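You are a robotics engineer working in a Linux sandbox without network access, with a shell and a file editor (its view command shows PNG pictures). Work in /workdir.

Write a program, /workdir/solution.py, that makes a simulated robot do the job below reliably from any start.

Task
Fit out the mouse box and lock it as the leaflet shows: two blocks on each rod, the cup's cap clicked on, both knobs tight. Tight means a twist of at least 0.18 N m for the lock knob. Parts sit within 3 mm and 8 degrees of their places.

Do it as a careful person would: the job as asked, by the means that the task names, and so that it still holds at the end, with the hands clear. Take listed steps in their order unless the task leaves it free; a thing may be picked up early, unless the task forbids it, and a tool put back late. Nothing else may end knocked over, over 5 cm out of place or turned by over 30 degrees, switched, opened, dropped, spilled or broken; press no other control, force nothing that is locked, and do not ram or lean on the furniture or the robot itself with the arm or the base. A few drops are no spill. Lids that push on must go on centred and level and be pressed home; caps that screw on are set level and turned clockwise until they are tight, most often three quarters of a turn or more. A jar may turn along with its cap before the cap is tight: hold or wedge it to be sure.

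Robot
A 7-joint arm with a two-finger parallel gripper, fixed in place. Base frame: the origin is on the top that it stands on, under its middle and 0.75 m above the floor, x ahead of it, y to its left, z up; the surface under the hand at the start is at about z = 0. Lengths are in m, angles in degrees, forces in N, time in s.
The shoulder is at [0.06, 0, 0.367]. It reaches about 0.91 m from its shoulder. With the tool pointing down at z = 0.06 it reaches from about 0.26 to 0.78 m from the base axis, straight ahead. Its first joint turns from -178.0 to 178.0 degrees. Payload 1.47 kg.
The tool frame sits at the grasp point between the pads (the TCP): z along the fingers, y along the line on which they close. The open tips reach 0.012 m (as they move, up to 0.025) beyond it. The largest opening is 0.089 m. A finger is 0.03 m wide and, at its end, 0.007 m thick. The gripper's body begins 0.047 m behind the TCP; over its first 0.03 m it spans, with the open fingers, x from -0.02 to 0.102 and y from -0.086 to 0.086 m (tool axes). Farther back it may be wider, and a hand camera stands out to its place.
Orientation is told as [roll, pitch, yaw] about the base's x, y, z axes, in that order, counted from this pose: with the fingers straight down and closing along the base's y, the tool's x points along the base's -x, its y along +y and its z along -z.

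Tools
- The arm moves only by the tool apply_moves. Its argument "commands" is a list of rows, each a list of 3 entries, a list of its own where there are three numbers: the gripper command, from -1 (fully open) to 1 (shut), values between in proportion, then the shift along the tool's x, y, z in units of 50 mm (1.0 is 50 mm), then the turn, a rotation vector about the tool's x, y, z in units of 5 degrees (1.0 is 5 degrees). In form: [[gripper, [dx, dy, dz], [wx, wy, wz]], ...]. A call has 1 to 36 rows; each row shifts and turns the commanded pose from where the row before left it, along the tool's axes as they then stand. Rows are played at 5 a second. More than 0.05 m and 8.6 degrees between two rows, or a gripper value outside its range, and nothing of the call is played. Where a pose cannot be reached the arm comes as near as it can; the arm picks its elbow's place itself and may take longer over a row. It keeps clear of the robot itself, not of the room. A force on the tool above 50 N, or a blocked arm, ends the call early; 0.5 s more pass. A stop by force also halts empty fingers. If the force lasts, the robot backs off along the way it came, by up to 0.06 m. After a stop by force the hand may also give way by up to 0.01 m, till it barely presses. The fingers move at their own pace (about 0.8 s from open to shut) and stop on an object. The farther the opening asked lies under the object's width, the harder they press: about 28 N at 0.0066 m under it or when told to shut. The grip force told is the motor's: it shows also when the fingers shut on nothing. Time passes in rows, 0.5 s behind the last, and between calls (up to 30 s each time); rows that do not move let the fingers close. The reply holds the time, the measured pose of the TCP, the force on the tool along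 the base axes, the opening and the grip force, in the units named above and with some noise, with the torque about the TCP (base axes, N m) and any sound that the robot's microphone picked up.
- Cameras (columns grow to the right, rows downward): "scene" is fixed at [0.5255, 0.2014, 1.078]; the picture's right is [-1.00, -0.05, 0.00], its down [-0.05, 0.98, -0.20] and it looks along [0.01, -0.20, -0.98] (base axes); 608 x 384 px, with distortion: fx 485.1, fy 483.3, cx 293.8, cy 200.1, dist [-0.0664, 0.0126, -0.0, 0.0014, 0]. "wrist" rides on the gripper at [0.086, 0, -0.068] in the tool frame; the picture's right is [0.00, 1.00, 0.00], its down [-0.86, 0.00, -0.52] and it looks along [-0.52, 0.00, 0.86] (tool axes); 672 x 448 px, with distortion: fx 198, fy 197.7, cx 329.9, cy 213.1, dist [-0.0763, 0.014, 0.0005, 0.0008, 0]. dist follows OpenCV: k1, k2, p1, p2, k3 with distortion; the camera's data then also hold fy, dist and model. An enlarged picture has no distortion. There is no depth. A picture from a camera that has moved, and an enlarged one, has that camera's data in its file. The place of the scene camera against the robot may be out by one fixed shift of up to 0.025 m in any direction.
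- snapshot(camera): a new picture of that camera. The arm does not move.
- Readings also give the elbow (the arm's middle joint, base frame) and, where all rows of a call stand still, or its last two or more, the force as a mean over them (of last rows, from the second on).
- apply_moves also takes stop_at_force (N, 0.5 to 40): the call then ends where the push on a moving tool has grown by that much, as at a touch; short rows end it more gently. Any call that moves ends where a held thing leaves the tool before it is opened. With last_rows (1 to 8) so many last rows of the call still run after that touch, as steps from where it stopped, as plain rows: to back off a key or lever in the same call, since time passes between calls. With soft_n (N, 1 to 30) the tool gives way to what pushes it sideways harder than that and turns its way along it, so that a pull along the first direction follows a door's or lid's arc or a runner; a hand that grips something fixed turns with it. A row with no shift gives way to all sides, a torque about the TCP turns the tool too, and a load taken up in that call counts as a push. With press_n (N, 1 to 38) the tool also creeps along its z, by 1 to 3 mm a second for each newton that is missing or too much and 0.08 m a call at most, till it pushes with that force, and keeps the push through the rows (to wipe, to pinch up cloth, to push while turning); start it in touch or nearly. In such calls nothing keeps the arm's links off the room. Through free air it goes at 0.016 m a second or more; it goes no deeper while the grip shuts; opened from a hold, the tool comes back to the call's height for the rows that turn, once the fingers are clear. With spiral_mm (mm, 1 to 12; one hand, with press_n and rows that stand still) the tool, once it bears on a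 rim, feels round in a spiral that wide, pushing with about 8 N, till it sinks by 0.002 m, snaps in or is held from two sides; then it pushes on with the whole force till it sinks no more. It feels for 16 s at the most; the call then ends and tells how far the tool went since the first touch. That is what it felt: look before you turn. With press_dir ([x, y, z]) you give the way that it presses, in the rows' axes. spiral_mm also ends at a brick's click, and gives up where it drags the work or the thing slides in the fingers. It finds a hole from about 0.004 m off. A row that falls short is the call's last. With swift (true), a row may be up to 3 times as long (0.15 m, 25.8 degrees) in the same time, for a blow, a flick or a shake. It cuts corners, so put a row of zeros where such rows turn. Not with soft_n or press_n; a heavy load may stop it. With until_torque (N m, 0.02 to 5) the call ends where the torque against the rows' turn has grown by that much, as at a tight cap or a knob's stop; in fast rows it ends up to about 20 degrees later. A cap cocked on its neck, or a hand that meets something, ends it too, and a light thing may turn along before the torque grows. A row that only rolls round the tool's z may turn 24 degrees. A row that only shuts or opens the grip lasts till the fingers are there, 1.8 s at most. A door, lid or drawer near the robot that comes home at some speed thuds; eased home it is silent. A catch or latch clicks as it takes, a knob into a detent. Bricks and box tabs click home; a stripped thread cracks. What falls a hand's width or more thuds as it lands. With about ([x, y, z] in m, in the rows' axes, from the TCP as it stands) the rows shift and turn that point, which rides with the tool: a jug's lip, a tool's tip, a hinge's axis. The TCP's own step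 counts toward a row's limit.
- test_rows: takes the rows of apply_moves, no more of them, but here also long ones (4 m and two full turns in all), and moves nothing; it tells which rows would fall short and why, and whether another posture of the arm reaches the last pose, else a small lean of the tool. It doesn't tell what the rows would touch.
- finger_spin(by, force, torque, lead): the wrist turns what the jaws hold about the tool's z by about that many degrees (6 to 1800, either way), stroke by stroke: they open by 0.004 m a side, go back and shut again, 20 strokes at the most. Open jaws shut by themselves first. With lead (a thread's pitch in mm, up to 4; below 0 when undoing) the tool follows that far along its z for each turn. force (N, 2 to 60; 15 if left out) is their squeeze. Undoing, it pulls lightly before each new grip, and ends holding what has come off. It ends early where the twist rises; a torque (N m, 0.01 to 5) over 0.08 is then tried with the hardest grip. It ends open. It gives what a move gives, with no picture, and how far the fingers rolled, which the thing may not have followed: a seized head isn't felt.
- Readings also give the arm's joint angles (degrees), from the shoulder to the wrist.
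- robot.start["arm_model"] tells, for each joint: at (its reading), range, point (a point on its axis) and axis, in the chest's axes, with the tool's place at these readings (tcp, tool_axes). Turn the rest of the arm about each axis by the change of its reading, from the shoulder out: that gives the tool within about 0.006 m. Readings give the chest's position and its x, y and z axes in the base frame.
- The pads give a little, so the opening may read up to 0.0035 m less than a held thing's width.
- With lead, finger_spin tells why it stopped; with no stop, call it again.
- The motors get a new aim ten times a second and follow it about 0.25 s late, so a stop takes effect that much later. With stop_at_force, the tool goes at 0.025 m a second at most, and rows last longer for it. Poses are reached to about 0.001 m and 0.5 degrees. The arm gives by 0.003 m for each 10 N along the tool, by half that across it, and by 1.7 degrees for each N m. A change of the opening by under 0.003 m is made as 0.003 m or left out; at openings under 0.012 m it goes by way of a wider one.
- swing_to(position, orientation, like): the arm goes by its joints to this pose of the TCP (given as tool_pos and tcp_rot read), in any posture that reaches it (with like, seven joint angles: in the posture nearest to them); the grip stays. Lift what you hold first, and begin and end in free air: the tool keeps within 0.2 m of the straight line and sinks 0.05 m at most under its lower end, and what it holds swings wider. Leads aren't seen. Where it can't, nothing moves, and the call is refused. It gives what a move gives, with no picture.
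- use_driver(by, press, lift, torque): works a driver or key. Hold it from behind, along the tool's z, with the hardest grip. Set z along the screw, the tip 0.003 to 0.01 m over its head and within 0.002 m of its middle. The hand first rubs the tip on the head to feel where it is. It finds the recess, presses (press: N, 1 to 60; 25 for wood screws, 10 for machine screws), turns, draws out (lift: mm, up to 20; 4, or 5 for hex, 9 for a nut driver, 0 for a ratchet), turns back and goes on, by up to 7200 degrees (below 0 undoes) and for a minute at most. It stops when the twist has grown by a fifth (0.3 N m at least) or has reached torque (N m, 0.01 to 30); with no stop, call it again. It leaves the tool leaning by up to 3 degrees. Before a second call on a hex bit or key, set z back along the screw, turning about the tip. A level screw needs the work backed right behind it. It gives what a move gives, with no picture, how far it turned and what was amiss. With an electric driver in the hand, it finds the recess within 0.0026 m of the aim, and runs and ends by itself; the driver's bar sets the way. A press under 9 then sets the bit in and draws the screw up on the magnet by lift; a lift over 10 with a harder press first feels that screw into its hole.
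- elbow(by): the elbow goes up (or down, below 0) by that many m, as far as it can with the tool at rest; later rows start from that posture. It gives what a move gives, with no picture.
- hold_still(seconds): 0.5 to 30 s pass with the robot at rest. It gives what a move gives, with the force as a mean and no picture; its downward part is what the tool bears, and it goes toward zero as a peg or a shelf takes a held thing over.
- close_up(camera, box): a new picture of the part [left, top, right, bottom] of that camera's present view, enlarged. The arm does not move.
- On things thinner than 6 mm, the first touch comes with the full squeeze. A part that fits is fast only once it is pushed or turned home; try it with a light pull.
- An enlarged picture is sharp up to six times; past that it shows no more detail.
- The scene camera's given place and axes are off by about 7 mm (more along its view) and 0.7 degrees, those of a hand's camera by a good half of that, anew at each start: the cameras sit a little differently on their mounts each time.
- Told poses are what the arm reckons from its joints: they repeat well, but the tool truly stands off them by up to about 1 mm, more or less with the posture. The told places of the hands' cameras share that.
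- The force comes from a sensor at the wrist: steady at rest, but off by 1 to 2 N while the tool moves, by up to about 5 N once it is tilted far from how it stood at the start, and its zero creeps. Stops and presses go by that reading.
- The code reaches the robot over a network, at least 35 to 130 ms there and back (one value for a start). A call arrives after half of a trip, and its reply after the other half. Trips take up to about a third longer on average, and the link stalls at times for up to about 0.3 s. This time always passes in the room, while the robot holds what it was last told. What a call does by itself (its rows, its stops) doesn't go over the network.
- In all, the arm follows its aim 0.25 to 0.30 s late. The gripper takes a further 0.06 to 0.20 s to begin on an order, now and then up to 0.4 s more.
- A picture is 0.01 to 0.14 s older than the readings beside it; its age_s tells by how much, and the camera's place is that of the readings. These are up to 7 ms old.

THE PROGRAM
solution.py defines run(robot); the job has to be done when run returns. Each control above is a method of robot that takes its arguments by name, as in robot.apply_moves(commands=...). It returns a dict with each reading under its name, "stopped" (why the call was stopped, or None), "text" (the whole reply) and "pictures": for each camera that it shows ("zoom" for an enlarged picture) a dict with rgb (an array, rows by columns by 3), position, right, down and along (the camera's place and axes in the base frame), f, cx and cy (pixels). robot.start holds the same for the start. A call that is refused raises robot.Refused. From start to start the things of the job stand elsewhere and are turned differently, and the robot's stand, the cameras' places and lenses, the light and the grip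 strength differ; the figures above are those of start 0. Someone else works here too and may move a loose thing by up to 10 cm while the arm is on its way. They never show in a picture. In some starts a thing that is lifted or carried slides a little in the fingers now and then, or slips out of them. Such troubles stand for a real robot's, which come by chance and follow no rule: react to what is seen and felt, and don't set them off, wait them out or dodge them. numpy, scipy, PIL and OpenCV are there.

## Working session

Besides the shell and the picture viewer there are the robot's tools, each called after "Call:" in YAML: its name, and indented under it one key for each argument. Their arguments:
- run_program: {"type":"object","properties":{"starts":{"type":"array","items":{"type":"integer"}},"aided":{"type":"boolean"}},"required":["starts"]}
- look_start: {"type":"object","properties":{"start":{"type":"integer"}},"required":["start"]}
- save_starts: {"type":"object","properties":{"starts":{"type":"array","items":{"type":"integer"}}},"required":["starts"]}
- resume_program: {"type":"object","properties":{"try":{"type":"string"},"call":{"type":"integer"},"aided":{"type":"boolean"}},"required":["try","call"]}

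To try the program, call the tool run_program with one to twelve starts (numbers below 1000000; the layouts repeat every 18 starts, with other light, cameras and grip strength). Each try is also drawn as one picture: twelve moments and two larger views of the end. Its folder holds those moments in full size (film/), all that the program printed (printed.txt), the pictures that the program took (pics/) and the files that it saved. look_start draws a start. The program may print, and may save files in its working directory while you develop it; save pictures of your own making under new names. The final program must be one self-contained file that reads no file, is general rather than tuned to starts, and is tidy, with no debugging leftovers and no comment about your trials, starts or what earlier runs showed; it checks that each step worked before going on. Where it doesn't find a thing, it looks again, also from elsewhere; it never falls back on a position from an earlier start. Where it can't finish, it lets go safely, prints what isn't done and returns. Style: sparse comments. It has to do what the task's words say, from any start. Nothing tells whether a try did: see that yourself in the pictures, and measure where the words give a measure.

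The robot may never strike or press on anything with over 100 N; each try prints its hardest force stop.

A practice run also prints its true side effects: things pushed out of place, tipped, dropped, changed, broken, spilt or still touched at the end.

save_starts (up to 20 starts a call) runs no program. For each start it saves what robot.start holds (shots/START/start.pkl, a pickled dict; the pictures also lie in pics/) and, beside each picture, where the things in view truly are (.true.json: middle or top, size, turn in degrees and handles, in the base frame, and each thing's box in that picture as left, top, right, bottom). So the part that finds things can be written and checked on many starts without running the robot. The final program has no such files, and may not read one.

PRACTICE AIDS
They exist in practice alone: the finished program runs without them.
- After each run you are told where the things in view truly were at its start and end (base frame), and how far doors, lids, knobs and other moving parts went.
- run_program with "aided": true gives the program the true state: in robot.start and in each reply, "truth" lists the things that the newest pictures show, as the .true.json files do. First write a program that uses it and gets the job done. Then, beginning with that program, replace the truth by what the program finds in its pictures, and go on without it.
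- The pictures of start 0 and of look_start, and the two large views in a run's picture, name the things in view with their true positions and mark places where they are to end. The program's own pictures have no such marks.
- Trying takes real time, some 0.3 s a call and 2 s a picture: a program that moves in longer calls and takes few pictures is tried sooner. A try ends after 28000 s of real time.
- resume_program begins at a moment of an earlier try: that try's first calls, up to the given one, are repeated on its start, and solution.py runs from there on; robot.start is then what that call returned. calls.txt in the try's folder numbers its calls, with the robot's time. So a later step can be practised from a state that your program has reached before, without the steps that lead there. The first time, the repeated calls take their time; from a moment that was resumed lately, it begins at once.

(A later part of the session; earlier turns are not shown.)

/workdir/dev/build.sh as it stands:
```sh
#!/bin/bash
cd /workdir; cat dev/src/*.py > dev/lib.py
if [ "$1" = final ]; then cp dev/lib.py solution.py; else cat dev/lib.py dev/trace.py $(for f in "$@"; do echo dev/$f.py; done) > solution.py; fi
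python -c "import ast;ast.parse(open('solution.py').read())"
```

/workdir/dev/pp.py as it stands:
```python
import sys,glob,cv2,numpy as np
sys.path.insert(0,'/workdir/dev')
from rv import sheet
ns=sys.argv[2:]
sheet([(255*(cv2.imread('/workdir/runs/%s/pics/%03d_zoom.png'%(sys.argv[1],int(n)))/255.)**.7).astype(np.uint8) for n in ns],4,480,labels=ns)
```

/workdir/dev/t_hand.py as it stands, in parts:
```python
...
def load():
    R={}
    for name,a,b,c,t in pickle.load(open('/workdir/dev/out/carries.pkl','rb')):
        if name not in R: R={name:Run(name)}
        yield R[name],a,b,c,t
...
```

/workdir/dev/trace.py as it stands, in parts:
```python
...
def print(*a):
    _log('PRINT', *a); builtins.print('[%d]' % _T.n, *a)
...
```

View /workdir/dev/out/a.png

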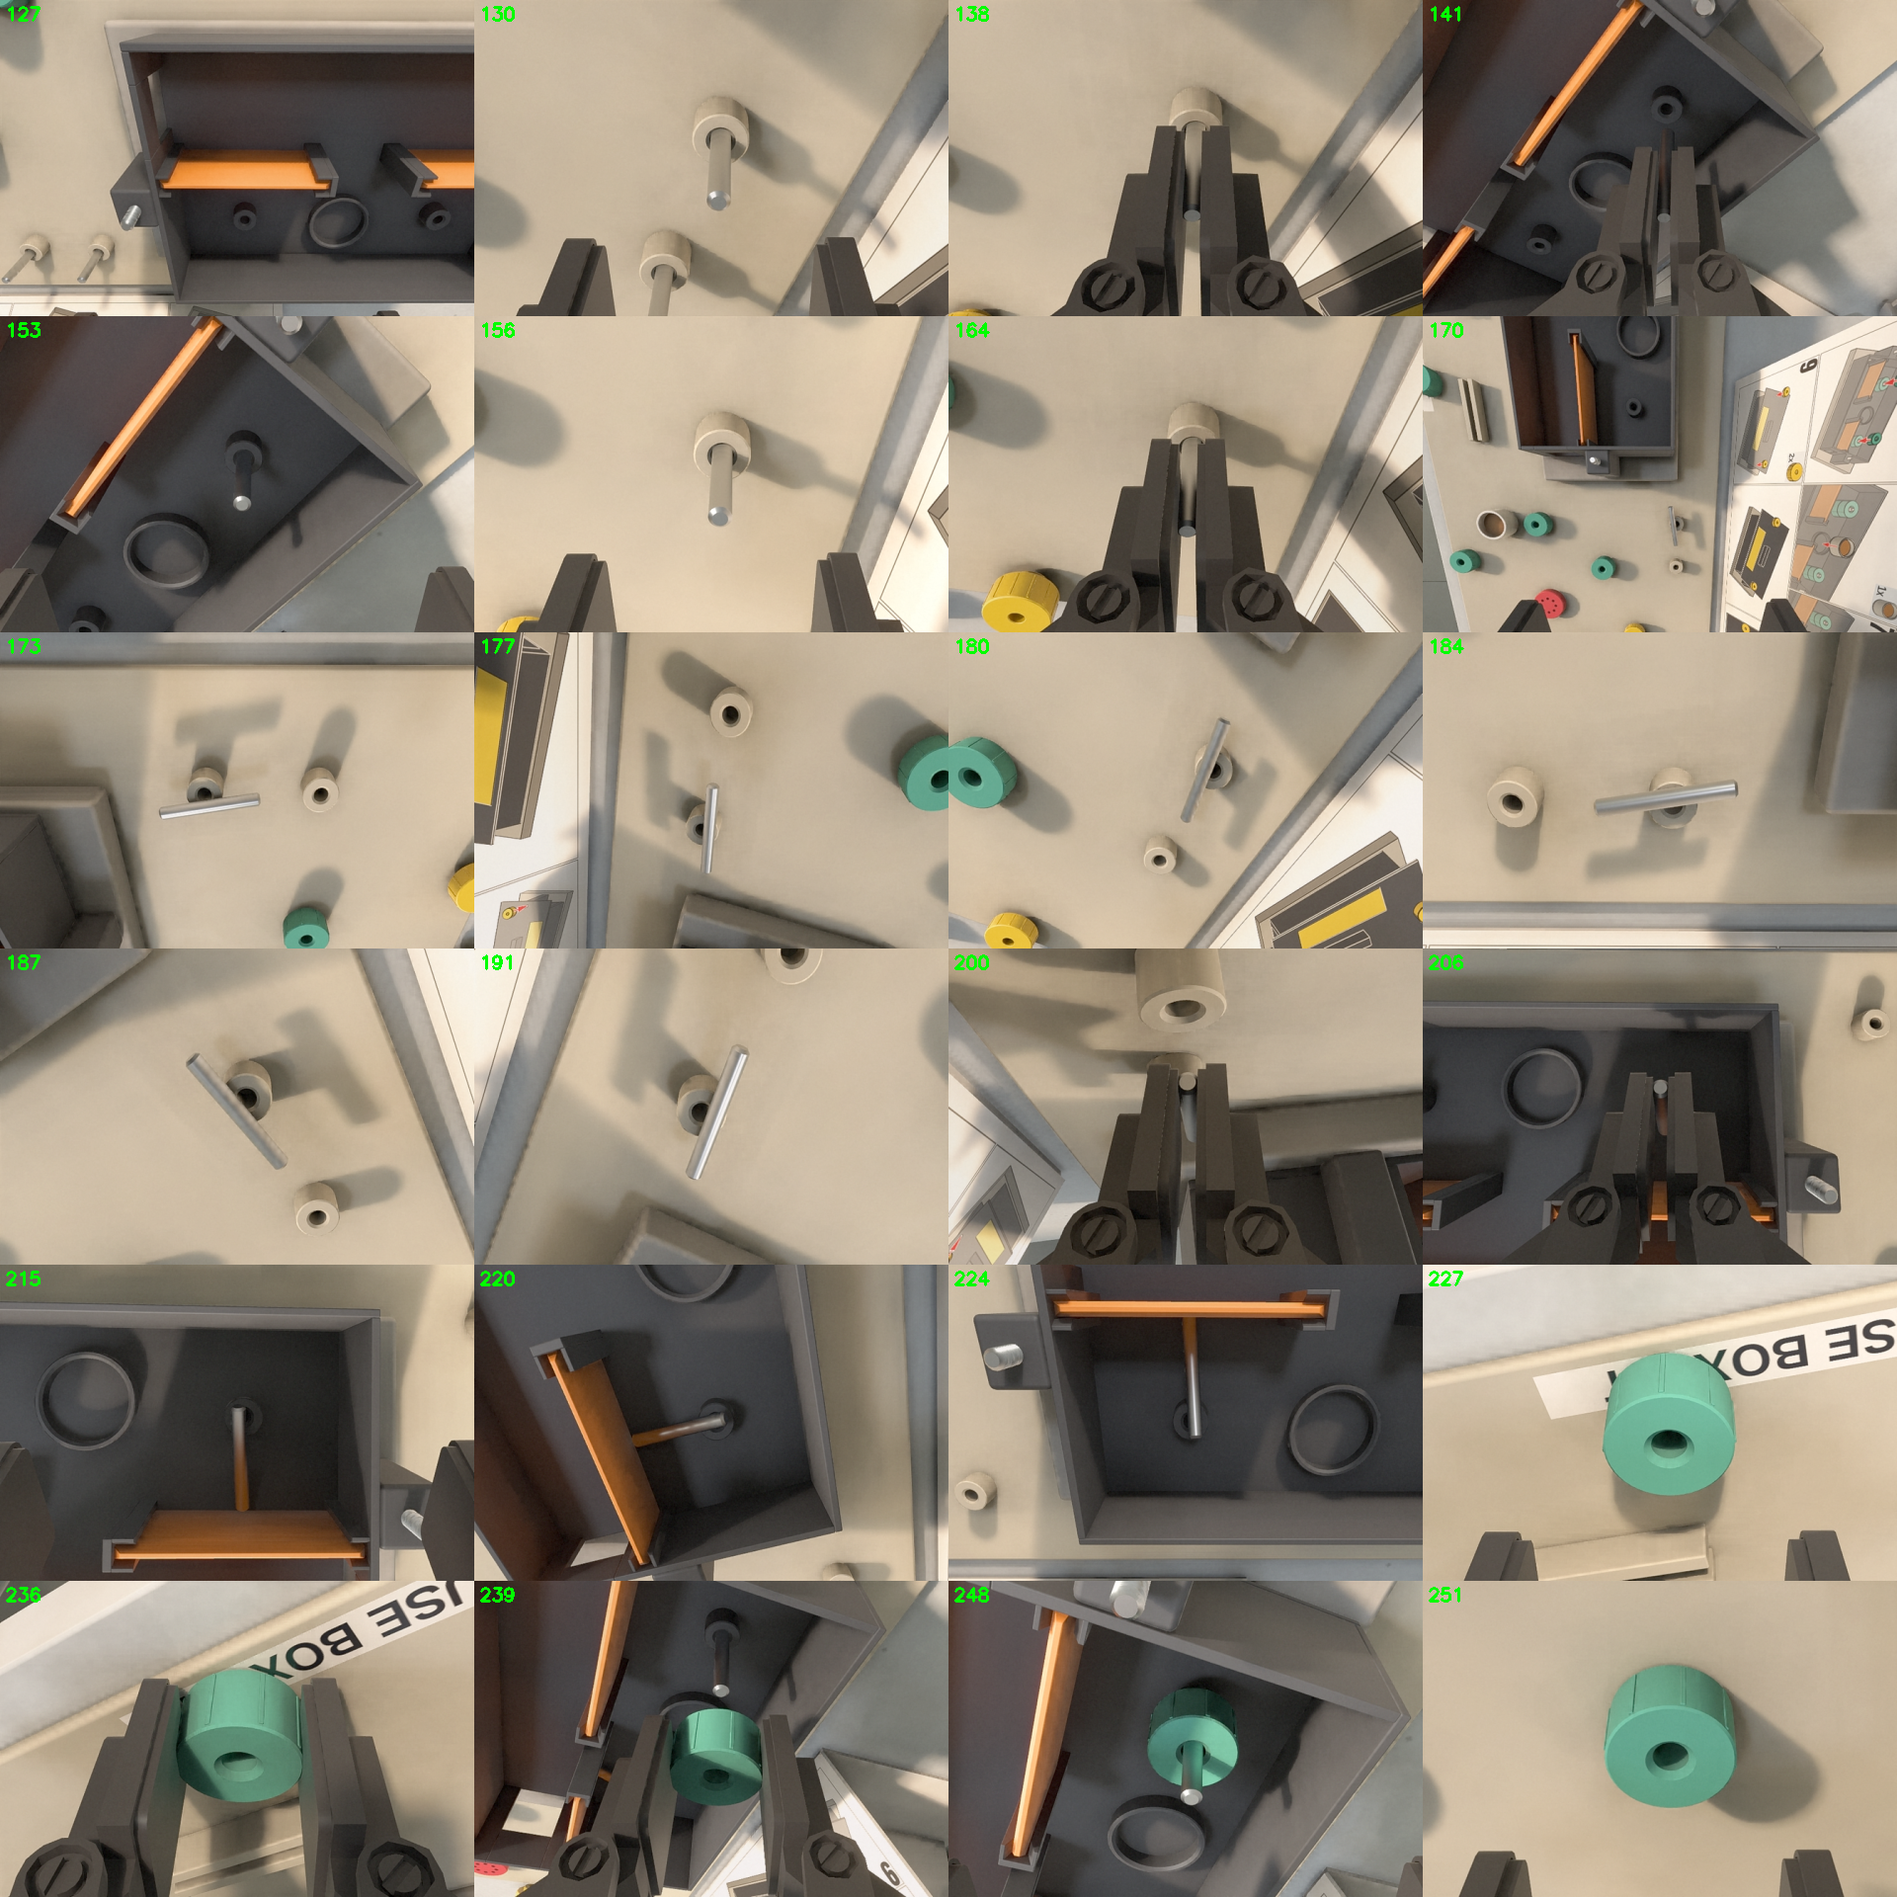

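```bash
cd /workdir && python dev/pp.py 043_start113 128 131 145 148; sed -n 140,175p dev/src/20_models.py
```

```text
    pinches = tuple(Pinch(turn(heading * UP), 2 * long, (short, z, top), 0.012, range(-50, 51, 5), z + 3 * MM)
                    for heading, long, short in ((90, hx, hy), (270, hx, hy), (0, hy, hx), (180, hy, hx)))
    return Kind('lid', 2 * half, cloud, (grid(*zip(-half, half)),), marks, sketch, core, 'yellow', pinches, sure=0.72, rests=(0,))


def box_kind():
    clouds = [slab(-0.135, 0.135, -0.075, 0.075, 0.028), slab(-0.11, 0.11, -0.07, 0.07, FLOOR)]
    marks = [rectangle(-0.1097, 0.1097, -0.0698, 0.0698, RIM, 4 * MM), rectangle(-0.1072, 0.1072, -0.0673, 0.0673, RIM, 6 * MM),
             circle(0, RING_Y, RING_TOP, 0.0201, 40)]
    clouds += [circle(0, RING_Y, RING_TOP, r * MM, 200)[:, :3] for r in (18.3, 19, 19.8)]
    for s in (1, -1):
        blocks = [(0.1075, 0.11, -0.07, 0.07), (0, 0.11, 0.0675, 0.07), (0, 0.11, -0.07, -0.0675), (0.11, 0.13, -0.01, 0.01),
                  (0.019, 0.0285, 0.007, 0.0176), (0.101, 0.108, 0.007, 0.0176)]
        clouds += [slab(*block, RIM) * [s, 1, 1] for block in blocks]
        clouds += [disc(s * SOCKET_X, SOCKET_Y, SOCKET_TOP, 0.008)]
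        marks += [circle(s * SOCKET_X, SOCKET_Y, SOCKET_TOP, r, 24) for r in (0.008, 0.0049)]
        marks += [circle(s * STUD_X, 0, STUD_TOP, 0.002, 12), rectangle(s * 0.019, s * 0.022, 0.007, 0.0176, 0.0805, 2 * MM)]
    return Kind('box', np.array([0.27, 0.15, STUD_TOP]), np.vstack(clouds), marks=np.vstack(marks))


BOX, BAFFLE, LID = box_kind(), baffle_kind(), lid_kind()
ROD = round_kind('rod', [[(2, 24), (3, 23)]], [(2, 24)], 17, True, sure=0.42)
BLOCK = round_kind('block', [[(13.5, 8), (14.07, 7.5)]], [(14.05, 7.8), (3.75, 6.7)], 12, True, colour='teal')
CUP = round_kind('cup', [[(16.8, 13), (17.1, 12.4), (17.1, -12.2), (16.6, -13)]], [(17.05, 12.9), (14.4, 12.7), (16.4, -13)], 14,
                 rests=(0, 90, 180))
CAP = round_kind('cap', [[(19.2, 5), (19.95, 4.2), (19.95, -4.6), (19.5, -5)]], [(18.9, 5), (17.4, -4.6)], 7,
                 colour='red', rests=(0, 90, 180))
KNOB = round_kind('knob', [[(13.55, 8.5), (14, 8), (14, -3), (13.55, -3.5)], [(8, -3.5), (8, -8.5)]],
                  [(14, 8.5), (3.25, 8.5), (7.8, -8.5), (3.25, -7.5)], 10, colour='yellow', rests=(0, 90, 180))
STUD = round_kind('stud', [[(2, 8), (3, 7), (3, -8)]], [(2, 8)])
ROD_HOLDER = round_kind('rod holder', [[(8, 7.5), (8.5, 7), (8.5, -7.5)]], [(8.3, 7.3), (4.6, 7.5)])
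ROD_HOLDER.sketch = np.vstack([ROD_HOLDER.sketch, ROD.sketch[ROD.sketch[:, 2] > -8 * MM] + np.eye(7)[2] * 16.5 * MM])
BAFFLE_HOLDER = Kind('baffle holder', np.array([0.06, 0.017, 0.014]), slab(-0.03, 0.03, -0.0085, 0.0085, 0.007),
                     (grid([-0.03, 0.03], [-0.0085, 0.0085], [-0.007, 0.007]),))
LOOKALIKES = {CUP: rigid(turn(180 * EX)), CAP: rigid(turn(180 * EX)), KNOB: rigid(turn(180 * EX), 0.005 * UP),
              LID: rigid(turn(180 * UP), sum(LABEL[2:]) * EY)}
```

View /workdir/dev/out/a.png

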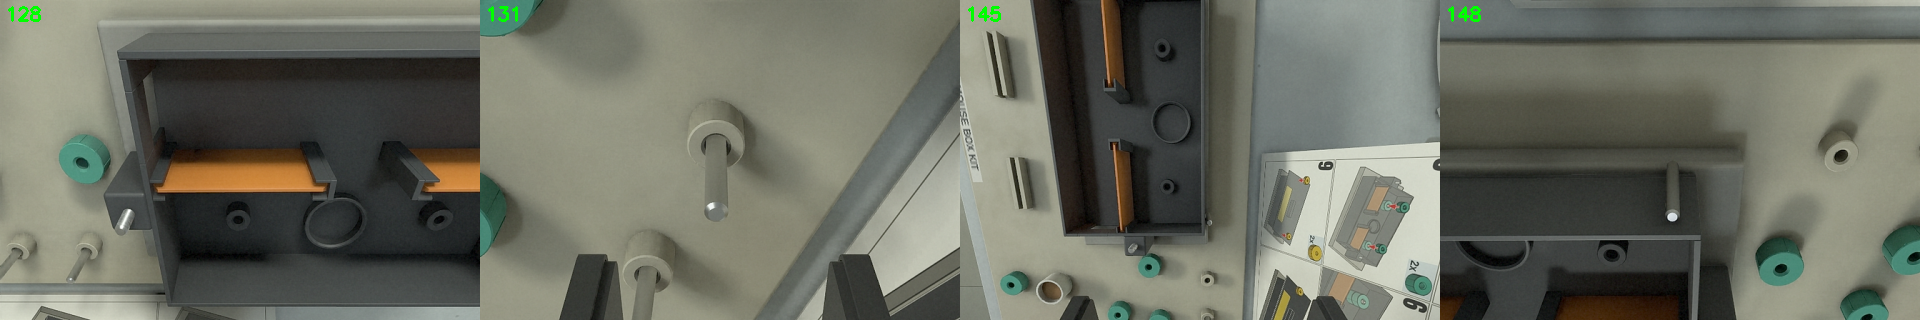

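```bash
cd /workdir && dev/build.sh drop drop4
```

```text
(no output)
```

Call:
run_program:
  starts: [106,107,112,114,115,109]
  aided: true

```text
start 106: the program ran to its end; ended at 397 s after 282 calls; force stops 0; side effects: none; picture: runs/044_start106/film.png
truly, at the start (base frame, m): baffle middle [0.433, 0.454, 0.03], turned -135.0 degrees; bait rod middle [0.417, 0.12, 0.029], turned -135.0 degrees; bait block middle [0.355, 0.194, 0.013], turned -83.0 degrees; bait block middle [0.3, 0.305, 0.013], turned -154.0 degrees; baffle middle [0.345, 0.366, 0.03], turned -135.0 degrees; bait rod middle [0.378, 0.081, 0.029], turned -135.0 degrees; bait block middle [0.345, 0.434, 0.013], turned -41.0 degrees; bait block middle [0.279, 0.195, 0.013], turned 43.0 degrees; lure cup middle [0.411, 0.496, 0.018], turned 51.0 degrees; box lid middle [0.65, 0.509, 0.017], turned -45.0 degrees; lock knob middle [0.301, 0.07, 0.014], turned 40.0 degrees; lock knob middle [0.205, 0.089, 0.012], turned 71.0 degrees; vented cap middle [0.24, 0.148, 0.01], turned 42.0 degrees
truly, at the end (base frame, m): baffle middle [0.532, 0.359, 0.056], turned -135.0 degrees; bait rod middle [0.562, 0.329, 0.055], turned -114.0 degrees; bait block middle [0.354, 0.194, 0.013], turned -84.0 degrees; bait block middle [0.47, 0.238, 0.051], turned 74.0 degrees; baffle middle [0.441, 0.267, 0.056], turned -135.0 degrees; bait rod middle [0.47, 0.237, 0.055], turned -106.0 degrees; bait block middle [0.563, 0.33, 0.051], turned 65.0 degrees; bait block middle [0.279, 0.195, 0.013], turned 43.0 degrees; lure cup middle [0.411, 0.496, 0.018], turned 51.0 degrees; box lid middle [0.65, 0.509, 0.017], turned -45.0 degrees; lock knob middle [0.301, 0.07, 0.014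], turned 40.0 degrees; lock knob middle [0.205, 0.089, 0.012], turned 71.0 degrees; vented cap middle [0.24, 0.148, 0.01], turned 42.0 degrees; mouse box middle [0.495, 0.304, 0.051], turned -135.0 degrees; mouse box kit board middle [0.463, 0.336, 0.01], turned -135.0 degrees; leaflet middle [0.491, -0.032, 0.133], turned -135.0 degrees
truly, parts that move: blue cold water paddle turns from 0 (shut) to 20 (open) degrees: -0 at the start, -0 to -0 on the way, -0 at the end; spray bottle trigger turns from 0 (shut) to 20 (open) degrees: -0 at the start, -0 to -0 on the way, -0 at the end; red hot water paddle turns from 0 (shut) to 20 (open) degrees: -0 at the start, -0 to -0 on the way, -0 at the end
[144] INJECT rod 0.34
[145] the rod slipped out
[172] the rod was set down to be gripped anew
[242] INJECT block 0.97
[243] the block slipped out
[267] INJECT block 0.97
[268] the block slipped out
[282] The box is fitted out and locked.
calls 282 pics 67 cpu 59 rss 336

start 107: the program ran to its end; ended at 549 s after 357 calls; force stops 0; side effects: none; picture: runs/044_start107/film.png
truly, at the start (base frame, m): baffle middle [0.627, 0.015, 0.03], turned 180.0 degrees; bait rod middle [0.38, -0.21, 0.029], turned 180.0 degrees; bait block middle [0.379, -0.041, 0.013], turned -91.0 degrees; bait block middle [0.323, -0.117, 0.013], turned -73.0 degrees; baffle middle [0.503, 0.015, 0.03], turned 180.0 degrees; bait rod middle [0.325, -0.21, 0.029], turned 180.0 degrees; bait block middle [0.332, 0.058, 0.013], turned -158.0 degrees; bait block middle [0.533, 0.062, 0.013], turned -97.0 degrees; lure cup middle [0.38, 0.005, 0.018], turned 180.0 degrees; box lid middle [0.82, -0.1, 0.017], turned -90.0 degrees; lock knob middle [0.228, -0.154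, 0.014], turned -78.0 degrees; lock knob middle [0.204, -0.082, 0.012], turned 87.0 degrees; vented cap middle [0.271, -0.041, 0.01], turned -92.0 degrees; mouse box middle [0.565, -0.135, 0.051], turned 180.0 degrees; leaflet middle [0.325, -0.37, 0.133], turned 180.0 degrees; mouse box kit board middle [0.565, -0.09, 0.01], turned 180.0 degrees
truly, at the end (base frame, m): baffle middle [0.629, -0.124, 0.056], turned 180.0 degrees; bait rod middle [0.501, -0.165, 0.055], turned -171.0 degrees; bait block middle [0.379, -0.041, 0.013], turned -91.0 degrees; bait block middle [0.501, -0.166, 0.051], turned 124.0 degrees; baffle middle [0.501, -0.123, 0.056], turned 179.0 degrees; bait rod middle [0.63, -0.166, 0.055], turned -156.0 degrees; bait block middle [0.332, 0.058, 0.013], turned -158.0 degrees; bait block middle [0.63, -0.166, 0.051], turned -121.0 degrees; lure cup middle [0.38, 0.005, 0.018], turned 180.0 degrees; box lid middle [0.82, -0.1, 0.017], turned -90.0 degrees; lock knob middle [0.228, -0.154, 0.014], turned -78.0 degrees; lock knob middle [0.204, -0.082, 0.012], turned 87.0 degrees; vented cap middle [0.271, -0.041, 0.01], turned -92.0 degrees; mouse box middle [0.565, -0.135, 0.051], turned 180.0 degrees; mouse box kit board middle [0.565, -0.09, 0.01], turned 180.0 degrees; leaflet middle [0.325, -0.37, 0.133], turned 180.0 degrees
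truly, parts that move: blue cold water paddle turns from 0 (shut) to 20 (open) degrees: -0 at the start, -0 to -0 on the way, -0 at the end; red hot water paddle turns from 0 (shut) to 20 (open) degrees: -0 at the start, -0 to -0 on the way, -0 at the end; spray bottle trigger turns from 0 (shut) to 20 (open) degrees: -0 at the start, -0 to -0 on the way, -0 at the end
[119] INJECT rod 0.27
[120] the rod slipped out
[178] INJECT rod 0.14
[179] the rod slipped out
[206] the rod was set down to be gripped anew
[282] INJECT block 0.97
[283] the block slipped out
[325] INJECT block 0.97
[326] the block slipped out
[357] The box is fitted out and locked.
calls 357 pics 82 cpu 87 rss 351

start 112: the program ran to its end; ended at 422 s after 283 calls; force stops 0; side effects: none; picture: runs/044_start112/film.png
truly, at the start (base frame, m): baffle middle [0.433, 0.454, 0.03], turned -135.0 degrees; bait rod middle [0.417, 0.12, 0.029], turned -135.0 degrees; bait block middle [0.316, 0.193, 0.013], turned -140.0 degrees; bait block middle [0.414, 0.497, 0.013], turned -159.0 degrees; baffle middle [0.345, 0.366, 0.03], turned -135.0 degrees; bait rod middle [0.378, 0.081, 0.029], turned -135.0 degrees; bait block middle [0.35, 0.152, 0.013], turned 137.0 degrees; bait block middle [0.368, 0.438, 0.013], turned 107.0 degrees; lure cup middle [0.25, 0.313, 0.018], turned -135.0 degrees; box lid middle [0.65, 0.509, 0.017], turned -45.0 degrees; lock knob middle [0.286, 0.045, 0.014], turned 78.0 degrees; lock knob middle [0.239, 0.122, 0.014], turned -135.0 degrees; vented cap middle [0.212, 0.219, 0.01], turned -135.0 degrees
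truly, at the end (base frame, m): baffle middle [0.532, 0.359, 0.056], turned -135.0 degrees; bait rod middle [0.562, 0.329, 0.055], turned -115.0 degrees; bait block middle [0.316, 0.193, 0.013], turned -140.0 degrees; bait block middle [0.471, 0.238, 0.051], turned 36.0 degrees; baffle middle [0.441, 0.267, 0.056], turned -135.0 degrees; bait rod middle [0.471, 0.238, 0.055], turned -8.0 degrees; bait block middle [0.35, 0.152, 0.013], turned 137.0 degrees; bait block middle [0.562, 0.329, 0.051], turned 130.0 degrees; lure cup middle [0.25, 0.313, 0.018], turned -135.0 degrees; box lid middle [0.65, 0.509, 0.017], turned -45.0 degrees; lock knob middle [0.286, 0.045, 0.014], turned 78.0 degrees; lock knob middle [0.239, 0.122, 0.014], turned -135.0 degrees; vented cap middle [0.212, 0.219, 0.01], turned -135.0 degrees; mouse box middle [0.495, 0.304, 0.051], turned -135.0 degrees; mouse box kit board middle [0.463, 0.336, 0.01], turned -135.0 degrees; leaflet middle [0.491, -0.032, 0.133], turned -135.0 degrees
truly, parts that move: blue cold water paddle turns from 0 (shut) to 20 (open) degrees: -0 at the start, -0 to -0 on the way, -0 at the end; red hot water paddle turns from 0 (shut) to 20 (open) degrees: -0 at the start, -0 to -0 on the way, -0 at the end; spray bottle trigger turns from 0 (shut) to 20 (open) degrees: -0 at the start, -0 to -0 on the way, -0 at the end
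[138] INJECT rod 0.34
[139] the rod slipped out
[166] the rod was set down to be gripped anew
[220] INJECT block 0.97
[221] the block slipped out
[244] INJECT block 0.97
[245] the block slipped out
[283] The box is fitted out and locked.
calls 283 pics 69 cpu 73 rss 344

start 114: the program ran to its end; ended at 1008 s after 634 calls; force stops 0; side effects: none; picture: runs/044_start114/film.png
truly, at the start (base frame, m): baffle middle [0.627, 0.015, 0.03], turned 180.0 degrees; bait rod middle [0.38, -0.21, 0.029], turned 180.0 degrees; bait block middle [0.38, -0.145, 0.013], turned 180.0 degrees; bait block middle [0.703, 0.024, 0.013], turned 13.0 degrees; baffle middle [0.503, 0.015, 0.03], turned 180.0 degrees; bait rod middle [0.325, -0.21, 0.029], turned 180.0 degrees; bait block middle [0.333, 0.069, 0.013], turned 19.0 degrees; bait block middle [0.318, -0.083, 0.013], turned 180.0 degrees; lure cup middle [0.544, 0.063, 0.018], turned 37.0 degrees; box lid middle [0.82, -0.1, 0.017], turned -90.0 degrees; lock knob middle [0.266, -0.169, 0.014], turned 124.0 degrees; lock knob middle [0.255, -0.083, 0.014], turned 180.0 degrees; vented cap middle [0.305, 0.005, 0.01], turned 180.0 degrees; leaflet middle [0.325, -0.37, 0.133], turned 180.0 degrees; old toothbrush middle [0.09, -0.18, 0.008], turned -176.0 degrees; spray bottle trigger middle [-0.058, -0.181, 0.225], turned to -0.0 degrees (shut 0.0, open 20.0)
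truly, at the end (base frame, m): baffle middle [0.629, -0.123, 0.056], turned 180.0 degrees; bait rod middle [0.5, -0.166, 0.055], turned 36.0 degrees; bait block middle [0.5, -0.167, 0.051], turned -152.0 degrees; bait block middle [0.63, -0.166, 0.051], turned -106.0 degrees; baffle middle [0.501, -0.124, 0.056], turned 180.0 degrees; bait rod middle [0.63, -0.165, 0.055], turned -150.0 degrees; bait block middle [0.333, 0.069, 0.013], turned 19.0 degrees; bait block middle [0.318, -0.083, 0.013], turned 180.0 degrees; lure cup middle [0.544, 0.063, 0.018], turned 37.0 degrees; box lid middle [0.82, -0.1, 0.017], turned -90.0 degrees; lock knob middle [0.266, -0.169, 0.014], turned 124.0 degrees; lock knob middle [0.255, -0.083, 0.014], turned 180.0 degrees; vented cap middle [0.305, 0.005, 0.01], turned 180.0 degrees; mouse box middle [0.565, -0.135, 0.051], turned 180.0 degrees; mouse box kit board middle [0.565, -0.09, 0.01], turned 180.0 degrees; leaflet middle [0.325, -0.37, 0.133], turned 180.0 degrees
truly, parts that move: spray bottle trigger turns from 0 (shut) to 20 (open) degrees: -0 at the start, -0 to -0 on the way, -0 at the end; blue cold water paddle turns from 0 (shut) to 20 (open) degrees: -0 at the start, -0 to -0 on the way, -0 at the end; red hot water paddle turns from 0 (shut) to 20 (open) degrees: -0 at the start, -0 to -0 on the way, -0 at the end
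[114] INJECT rod 0.32
[115] the rod slipped out
[152] the rod could not be gripped where it lay
[173] the rod could not be gripped where it lay
[201] the rod could not be gripped where it lay
[441] the rod could not be gripped where it lay
[470] the rod was set down to be gripped anew
[500] INJECT rod 0.28
[501] the rod slipped out
[547] INJECT block 0.97
[548] the block slipped out
[574] the block could not be gripped where it lay
[619] INJECT block 0.97
[620] the block slipped out
[634] The box is fitted out and locked.
calls 634 pics 169 cpu 239 rss 472

start 115: the program ran to its end; ended at 460 s after 317 calls; force stops 0; side effects: none; picture: runs/044_start115/film.png
truly, at the start (base frame, m): baffle middle [0.627, 0.015, 0.03], turned 180.0 degrees; bait rod middle [0.38, -0.21, 0.029], turned 180.0 degrees; bait block middle [0.396, -0.083, 0.013], turned 129.0 degrees; bait block middle [0.478, -0.019, 0.013], turned 79.0 degrees; baffle middle [0.503, 0.015, 0.03], turned 180.0 degrees; bait rod middle [0.325, -0.21, 0.029], turned 180.0 degrees; bait block middle [0.318, -0.145, 0.013], turned 180.0 degrees; bait block middle [0.355, 0.028, 0.013], turned -128.0 degrees; lure cup middle [0.517, 0.056, 0.018], turned -52.0 degrees; box lid middle [0.82, -0.1, 0.017], turned -90.0 degrees; lock knob middle [0.25, -0.132, 0.014], turned -168.0 degrees; lock knob middle [0.255, -0.083, 0.014], turned 180.0 degrees; vented cap middle [0.295, -0.027, 0.01], turned -86.0 degrees; mouse box middle [0.565, -0.135, 0.051], turned 180.0 degrees; mouse box kit board middle [0.565, -0.09, 0.01], turned 180.0 degrees; leaflet middle [0.325, -0.37, 0.133], turned 180.0 degrees
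truly, at the end (base frame, m): baffle middle [0.629, -0.124, 0.056], turned 180.0 degrees; bait rod middle [0.354, -0.272, 0.003], turned -90.0 degrees; bait block middle [0.396, -0.083, 0.013], turned 129.0 degrees; bait block middle [0.478, -0.019, 0.013], turned 79.0 degrees; baffle middle [0.501, -0.123, 0.056], turned 180.0 degrees; bait rod middle [0.63, -0.165, 0.055], turned -159.0 degrees; bait block middle [0.318, -0.145, 0.013], turned 180.0 degrees; bait block middle [0.355, 0.028, 0.013], turned -128.0 degrees; lure cup middle [0.517, 0.056, 0.018], turned -52.0 degrees; box lid middle [0.82, -0.1, 0.017], turned -90.0 degrees; lock knob middle [0.25, -0.132, 0.014], turned -168.0 degrees; lock knob middle [0.255, -0.083, 0.014], turned 180.0 degrees; vented cap middle [0.295, -0.027, 0.01], turned -86.0 degrees; leaflet middle [0.325, -0.37, 0.133], turned 180.0 degrees; mouse box middle [0.565, -0.135, 0.051], turned 180.0 degrees; blue cold water paddle middle [0.648, -0.45, 0.2], turned to -0.0 degrees (shut 0.0, open 20.0)
truly, parts that move: blue cold water paddle turns from 0 (shut) to 20 (open) degrees: -0 at the start, -0 to -0 on the way, -0 at the end; red hot water paddle turns from 0 (shut) to 20 (open) degrees: -0 at the start, -0 to -0 on the way, -0 at the end
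[117] INJECT rod 0.11
[118] the rod slipped out
[175] the rod was set down to be gripped anew
[221] INJECT rod 0.14
[222] the rod slipped out
 self.parts + self.fixtures, point, radius).anyhow(seats)
  File "solution.py", line 998, in anyhow
    found = self.best(*self.flat(self.kind.rests), True, 4) + (self.rods_on_end() if self.kind is ROD else [])
                       ~~~~~~~~~^^^^^^^^^^^^^^^^^
  File "solution.py", line 958, in flat
    distance = sample(cv2.distanceTransform(1 - blobs, cv2.DIST_L2, 3), view.project(spots + kind.size.min() / 2 * UP))
  File "solution.py", line 588, in sample
    values = cv2.remap(image, padded, None, cv2.INTER_LINEAR, borderMode=cv2.BORDER_REPLICATE)
cv2.error: OpenCV(4.12.0) /io/opencv/modules/imgproc/src/imgwarp.cpp:1703: error: (-215:Assertion failed) !_map1.empty() in function 'remap'


calls 317 pics 83 cpu 84 rss 342

start 109: the program ran to its end; ended at 1678 s after 1101 calls; force stops 0; side effects: none; picture: runs/044_start109/film.png
truly, at the start (base frame, m): baffle middle [0.433, 0.454, 0.03], turned -135.0 degrees; bait rod middle [0.417, 0.12, 0.029], turned -135.0 degrees; bait block middle [0.359, 0.17, 0.013], turned -153.0 degrees; bait block middle [0.283, 0.269, 0.013], turned 38.0 degrees; baffle middle [0.345, 0.366, 0.03], turned -135.0 degrees; bait rod middle [0.378, 0.081, 0.029], turned -135.0 degrees; bait block middle [0.327, 0.122, 0.013], turned -135.0 degrees; bait block middle [0.3, 0.214, 0.013], turned 172.0 degrees; lure cup middle [0.238, 0.324, 0.018], turned -14.0 degrees; box lid middle [0.65, 0.509, 0.017], turned -45.0 degrees; lock knob middle [0.283, 0.078, 0.014], turned -135.0 degrees; lock knob middle [0.222, 0.089, 0.014], turned -77.0 degrees; vented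 cap middle [0.212, 0.219, 0.01], turned -135.0 degrees; mouse box middle [0.495, 0.304, 0.051], turned -135.0 degrees; mouse box kit board middle [0.463, 0.336, 0.01], turned -135.0 degrees; leaflet middle [0.491, -0.032, 0.133], turned -135.0 degrees
truly, at the end (base frame, m): baffle middle [0.532, 0.359, 0.056], turned -135.0 degrees; bait rod middle [0.562, 0.329, 0.055], turned -122.0 degrees; bait block middle [0.359, 0.17, 0.013], turned -153.0 degrees; bait block middle [0.283, 0.269, 0.013], turned 38.0 degrees; baffle middle [0.44, 0.267, 0.056], turned -135.0 degrees; bait rod middle [0.402, 0.107, 0.008], turned -14.0 degrees; bait block middle [0.327, 0.122, 0.013], turned -135.0 degrees; lure cup middle [0.238, 0.324, 0.018], turned -14.0 degrees; box lid middle [0.65, 0.509, 0.017], turned -45.0 degrees; lock knob middle [0.283, 0.078, 0.014], turned -135.0 degrees; lock knob middle [0.222, 0.089, 0.014], turned -77.0 degrees; mouse box kit board middle [0.463, 0.336, 0.01], turned -135.0 degrees; mouse box middle [0.495, 0.304, 0.051], turned -135.0 degrees
truly, parts that move: blue cold water paddle turns from 0 (shut) to 20 (open) degrees: -0 at the start, -0 to -0 on the way, -0 at the end; red hot water paddle turns from 0 (shut) to 20 (open) degrees: -0 at the start, -0 to -0 on the way, -0 at the end; spray bottle trigger turns from 0 (shut) to 20 (open) degrees: -0 at the start, -0 to -0 on the way, -0 at the end
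[115] INJECT rod 0.11
[116] the rod slipped out
[161] INJECT rod 0.07
[162] the rod slipped out
[183] the rod could not be gripped where it lay
[203] the rod could not be gripped where it lay
[381] the rod could not be gripped where it lay
[612] the rod could not be gripped where it lay
[633] the rod could not be gripped where it lay
[873] the rod could not be gripped where it lay
lf, direction))
                 ~~~~~~~~~^^^^^^^^^^^^^^^^^^^^^^^^^^^^^^^^^^^^^^^^^^^^^
  File "solution.py", line 1528, in view
    return arm.look(point, half)
           ~~~~~~~~^^^^^^^^^^^^^
  File "solution.py", line 2176, in w
    try: r = fn(s, *a, **k)
             ~~^^^^^^^^^^^^
  File "solution.py", line 1203, in look
    picture = self.robot.close_up(camera='wrist', box=[int(round(edge)) for edge in box])['pictures']['zoom']
              ~~~~~~~~~~~~~~~~~~~^^^^^^^^^^^^^^^^^^^^^^^^^^^^^^^^^^^^^^^^^^^^^^^^^^^^^^^^
  File "solution.py", line 2154, in call
    if _T.n > _T.cap: raise RuntimeError('call cap')
                      ^^^^^^^^^^^^^^^^^^^^^^^^^^^^^^
RuntimeError: call cap

calls 1101 pics 334 cpu 439 rss 473
```

```bash
cd /workdir; grep -n "INJECT rod 0.14" runs/044_start115/log.txt; awk '/INJECT rod 0.14/{f=1} f' runs/044_start115/log.txt | grep -v -E "\. apply|look ->" | cut -c1-220 | head -70; python - <<'E'
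import pickle, numpy as np
for r in ('044_start115','044_start109','044_start114'):
  V=pickle.load(open('/workdir/runs/%s/views.pkl'%r,'rb'))
  seen=set(); print(r)
  for v in V:
    if v['n']>110 and v['truth']:
        rods=[(np.round((v['base'][:3,:3]@t['centre']+v['base'][:3,3])*1e3/2).astype(int).__mul__(2).tolist(), t.get('tilt'), t.get('turn')) for t in v['truth'] if t['name']=='bait rod']
        k=str([x[0] for x in rods])
        if k not in seen: print(v['n'],rods); seen.add(k)
E
```

```text
365:221   49   INJECT rod 0.14
221   49   INJECT rod 0.14
222   49  PRINT the rod slipped out
222   49  hunt ('rod', array([-164.6,  -65.9,   94.5]))
225   49   best -> rod standing n=28750 0.24 [-181.  -77.   44.] t0; -4.74 [-111.   29.   84.] t90; -4.82 [-18. -68.  84.] t90; -4.82 [-31. -68.  84.] t90
225   50   best -> rod fallen n=66000 0.42 [-212. -161.   76.] t36; 0.40 [-234.  -78.   39.] t11; 0.12 [-209. -159.   83.] t29; 0.04 [-242. -143.   46.] t16; -0.52 [-209. -158.   85.] t29
225   50   inspect ('rod', array([-234.4,  -78.3,   29.9]), 0.045)
234   51    best -> rod standing n=4492 0.05 [-234.  -78.   29.] t0; 0.01 [-232.  -78.   44.] t0; 0.01 [-189.  -69.   29.] t0; -0.62 [-199.  -69.   23.] t90
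234   54    best -> rod fallen n=84000 -0.30 [-210. -135.    3.] t79; -0.41 [-211. -136.    3.] t81; -0.56 [-211. -135.    5.] t73; -0.95 [-211. -135.    2.] t71; -1.31 [-213. -134.   11.] t56
234   54   inspect -> 0.05 rod [-234.5  -78.    29. ] tilt 0.0 err [-23.3  57.4  26.6] tilt 90
234   54   inspect ('rod', array([-136. ,    3.3,   37.9]), 0.045)
243   55    best -> rod standing n=14956 -1.25 [-134.   -5.   31.] t90; -4.65 [-97.  11.  83.] t90; -4.72 [-111.   35.   84.] t90; -4.72 [-111.   35.   84.] t90
243   57    best -> rod fallen n=72000 -1.80 [-110.   36.   78.] t36; -2.30 [-110.   43.   80.] t48; -3.88 [-112.   32.   87.] t65; -4.40 [-111.   36.   82.] t87; -4.47 [-111.   36.   82.] t89
243   57   inspect -> 0.07 rod [-118.4   -6.9  104.9] tilt 0.0 err [ 92.8 128.6 102.5] tilt 90
243   57   inspect ('rod', array([-164.6,  -65.9,   15. ]), 0.06)
252   58    best -> rod standing n=7497 0.01 [-112.  -45.   31.] t90; -1.30 [-136.   -6.   31.] t90; -4.80 [-108.  -46.   84.] t90; -4.80 [-108.  -44.   84.] t90
252   61    best -> rod fallen n=84000 0.17 [-133.   -2.   25.] t67; 0.16 [-133.   -3.   24.] t74; -0.55 [-109.  -73.   23.] t87; -3.04 [-108.  -26.   82.] t62; -3.08 [-108.  -26.   81.] t67
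252   61   inspect -> 0.17 rod [-133.5   -1.5   25.4] tilt 67.1 err [ 77.7 133.9  23.1] tilt 90
255   61   best -> rod standing n=29287 0.00 [-57.  98.   8.] t90; -0.01 [-71. -36.  67.] t0; -4.54 [-109.   -5.  105.] t0; -4.75 [-109.  -42.   84.] t90
255   62   best -> rod fallen n=66000 -0.21 [ -79. -149.   63.] t24; -0.22 [ -77. -150.   63.] t23; -0.99 [-62.  90.  26.] t35; -1.25 [-62.  92.  23.] t39; -4.05 [-108.   -3.  100.] t19
258   63   best -> rod standing n=28147 0.17 [-17. -45.  55.] t0; -4.49 [-89.  12. 104.] t0; -4.62 [-106.   44.   84.] t90; -7.63 [-48.  70.  84.] t90
258   63   best -> rod fallen n=66000 0.38 [-68. -31.  65.] t11; 0.38 [ -2. -48.  53.] t18; 0.06 [-67. -31.  68.] t11; -0.14 [-152.   14.   24.] t21; -4.79 [-103.  -17.  101.] t24
258   63   inspect ('rod', array([-67.6, -30.9,  65.2]), 0.045)
267   65    best -> rod standing n=14734 -0.13 [-111.  -33.   31.] t90; -1.36 [-65. -76.  31.] t90; -1.36 [-77. -76.  31.] t90; -4.61 [-82.  12.  83.] t90
267   67    best -> rod fallen n=78000 -0.25 [-99. -76.  31.] t67; -0.47 [-101.  -73.   37.] t56; -1.00 [-110.  -21.   68.] t35; -2.24 [-109.  -16.   74.] t60; -2.93 [-109.  -20.   75.] t70
267   67   inspect -> -0.13 rod [-111.   -33.3   30.9] tilt 90.0 err [100.1 102.2  28.6] tilt 90
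267   67   inspect ('rod', array([ -1.7, -48.4,  41. ]), 0.045)
276   67    . elbow 0 {'by': 0.04697853246608452} [-14.  -61.5 159.8] F [0.0, 0.6, 1.0] gap 88.8 J [148, -27, -166, 110, -19, 48, -52] el 0.60 
277   68    best -> rod standing n=16228 -1.04 [ 34. -76.  31.] t90; -1.21 [ 22. -76.  31.] t90; -1.41 [  5. -76.  31.] t90; -1.48 [-12. -76.  31.] t90
277   71    best -> rod fallen n=78000 -0.14 [ 42. -76.  31.] t65; -1.01 [ 30. -76.  36.] t74; -1.16 [ 38. -76.  32.] t89; -1.25 [ 21. -76.  35.] t77; -1.28 [ 36. -76.  32.] t90
277   71   inspect -> -0.14 rod [ 41.5 -76.   30.9] tilt 65.2 err [-23.7 -46.7 -23.4] tilt 0
277   71   inspect ('rod', array([-54.9,  -0.7,  40.9]), 0.085)
286   72    best -> rod standing n=52690 0.06 [-132.   -5.   52.] t0; -4.43 [-41.  12.  83.] t90; -4.49 [-55.  12.  83.] t90; -4.77 [-82.  12.  83.] t90
286   75    best -> rod fallen n=78000 -0.85 [-48.  10.  88.] t88; -0.94 [-135.   -1.   49.] t14; -0.98 [-135.   -2.   49.] t16; -2.18 [-110.   45.   73.] t66; -5.13 [-9. 69. 77.] t52
286   75   inspect -> 0.06 rod [-132.5   -5.5   51.9] tilt 0.0 err [ 78.7 130.   49.5] tilt 90
289   75   . elbow 0 {'by': 0.03371113845752938} [-258.2   26.3  218.3] F [-0.1, 0.5, 1.1] gap 88.8 J [149, 29, -161, 163, -8, 49, 110] el 0.65 
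290   75   best -> rod standing n=17757 0.30 [-210. -136.    3.] t90; 0.22 [-245.  -76.   29.] t0; 0.21 [-323.   -8.   29.] t0; 0.13 [-248.  -73.   44.] t0
290   76   best -> rod fallen n=66000 -0.08 [-256. -152.   72.] t28; -0.16 [-310. -151.   66.] t26; -0.16 [-307. -151.   66.] t25; -0.65 [-256. -152.   73.] t27; -1.67 [-218. -135.    7.] t50
290   76   inspect ('rod', array([-387.4,  -34.5,   10. ]), 0.045)
299   77    best -> rod standing n=5248 0.29 [-409.  -35.    3.] t90; 0.19 [-406.  -47.    3.] t90; 0.13 [-416.  -36.   24.] t0; 0.12 [-404.  -44.    3.] t90
299   79    best -> rod fallen n=72000 -2.37 [-407.  -46.   -1.] t73; -2.37 [-403.  -31.   -4.] t77; -2.55 [-409.  -46.   -0.] t69; -3.43 [-403.  -35.   -4.] t61; -3.57 [-404.  -35.   -5.] t61
299   79   inspect -> 0.29 rod [-409.3  -35.2    3. ] tilt 90.0 err [-198.2  100.2    0.6] tilt 90
299   79   inspect ('rod', array([-210. , -135.6,   20. ]), 0.045)
308   81    best -> rod standing n=4638 0.16 [-210. -137.    3.] t90; 0.13 [-235. -141.    9.] t90; 0.11 [-196. -138.    5.] t90
308   83    best -> rod fallen n=84000 0.53 [-213. -164.   64.] t63; 0.41 [-210. -166.   61.] t63; 0.33 [-215. -165.   59.] t46; 0.27 [-218. -166.   56.] t45; -0.13 [-215. -167.   52.] t61
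308   83   inspect -> 0.53 rod [-213.  -164.    64.4] tilt 62.7 err [ -1.8 -28.5  62. ] tilt 90
308   83   inspect ('rod', array([-213. , -164. ,   64.4]), 0.025)
317   84  Traceback (most recent call last):
  File "solution.py", line 2244, in _work
    try: self.step(seats[0])
         ~~~~~~~~~^^^^^^^^^^
  File "solution.py", line 2071, in step
    self.fill(seat)
    ~~~~~~~~~^^^^^^
  File "solution.py", line 1999, in fill
    self.deliver(self.fetch(part, seat))
    ~~~~~~~~~~~~^^^^^^^^^^^^^^^^^^^^^^^^
  File "solution.py", line 2234, in _dl
    return _deliver(s, plan)
  File "solution.py", line 2176, in w
    try: r = fn(s, *a, **k)
             ~~^^^^^^^^^^^^
  File "solution.py", line 1900, in deliver
    self.go(moved(goal(), (seat.entry + HOVER) * UP))
    ~~~~~~~^^^^^^^^^^^^^^^^^^^^^^^^^^^^^^^^^^^^^^^^^^
  File "solution.py", line 1502, in go
    self.check_hold()
    ~~~~~~~~~~~~~~~^^
  File "solution.py", line 1807, in check_hold
    raise Lost(f'the {part.kind.name} slipped out', part.kind, self.arm.tool[:3, 3])
<run_path>.Lost: the rod slipped out
044_start115
116 [([-184, -74, 28], 0, None), ([-240, -74, 28], 0, None)]
121 [([-206, -26, 8], 90, None), ([-240, -74, 28], 0, None)]
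145 [([-206, -26, 8], 90, None), ([66, -32, 90], 0, None)]
153 [([-206, -26, 8], 90, None), ([66, -30, 54], 0, None)]
169 [([-314, -74, 30], 90, None), ([66, -30, 54], 0, None)]
178 [([-314, -76, 8], 90, None), ([66, -30, 54], 0, None)]
200 [([-242, -76, 66], 0, None), ([66, -30, 54], 0, None)]
207 [([-240, -74, 28], 0, None), ([66, -30, 54], 0, None)]
225 [([-212, -136, 2], 90, None), ([66, -30, 54], 0, None)]
044_start109
114 [([-184, -76, 28], 0, None), ([-240, -76, 28], 0, None)]
119 [([-158, -78, 28], 0, None), ([-240, -76, 28], 0, None)]
139 [([66, -30, 88], 0, None), ([-240, -76, 28], 0, None)]
147 [([66, -30, 54], 0, None), ([-240, -76, 28], 0, None)]
165 [([66, -30, 54], 0, None), ([-206, -70, 8], 90, None)]
186 [([66, -30, 54], 0, None), ([-210, -66, 8], 90, None)]
615 [([66, -30, 54], 0, None), ([-204, -74, 8], 90, None)]
044_start114
113 [([-186, -74, 28], 0, None), ([-240, -74, 28], 0, None)]
118 [([-102, -110, 8], 90, None), ([-240, -74, 28], 0, None)]
140 [([-102, -110, 8], 90, None), ([64, -28, 88], 0, None)]
149 [([-102, -110, 8], 90, None), ([64, -30, 54], 0, None)]
176 [([-100, -108, 8], 90, None), ([64, -30, 54], 0, None)]
204 [([-102, -108, 8], 90, None), ([64, -30, 54], 0, None)]
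444 [([-90, -104, 8], 90, None), ([64, -30, 54], 0, None)]
464 [([-166, 150, 28], 90, None), ([64, -30, 54], 0, None)]
473 [([-166, 152, 8], 90, None), ([64, -30, 54], 0, None)]
504 [([-134, 144, 8], 90, None), ([64, -30, 54], 0, None)]
524 [([-66, -32, 90], 179, None), ([64, -30, 54], 0, None)]
533 [([-66, -30, 54], 180, None), ([64, -30, 54], 0, None)]
```

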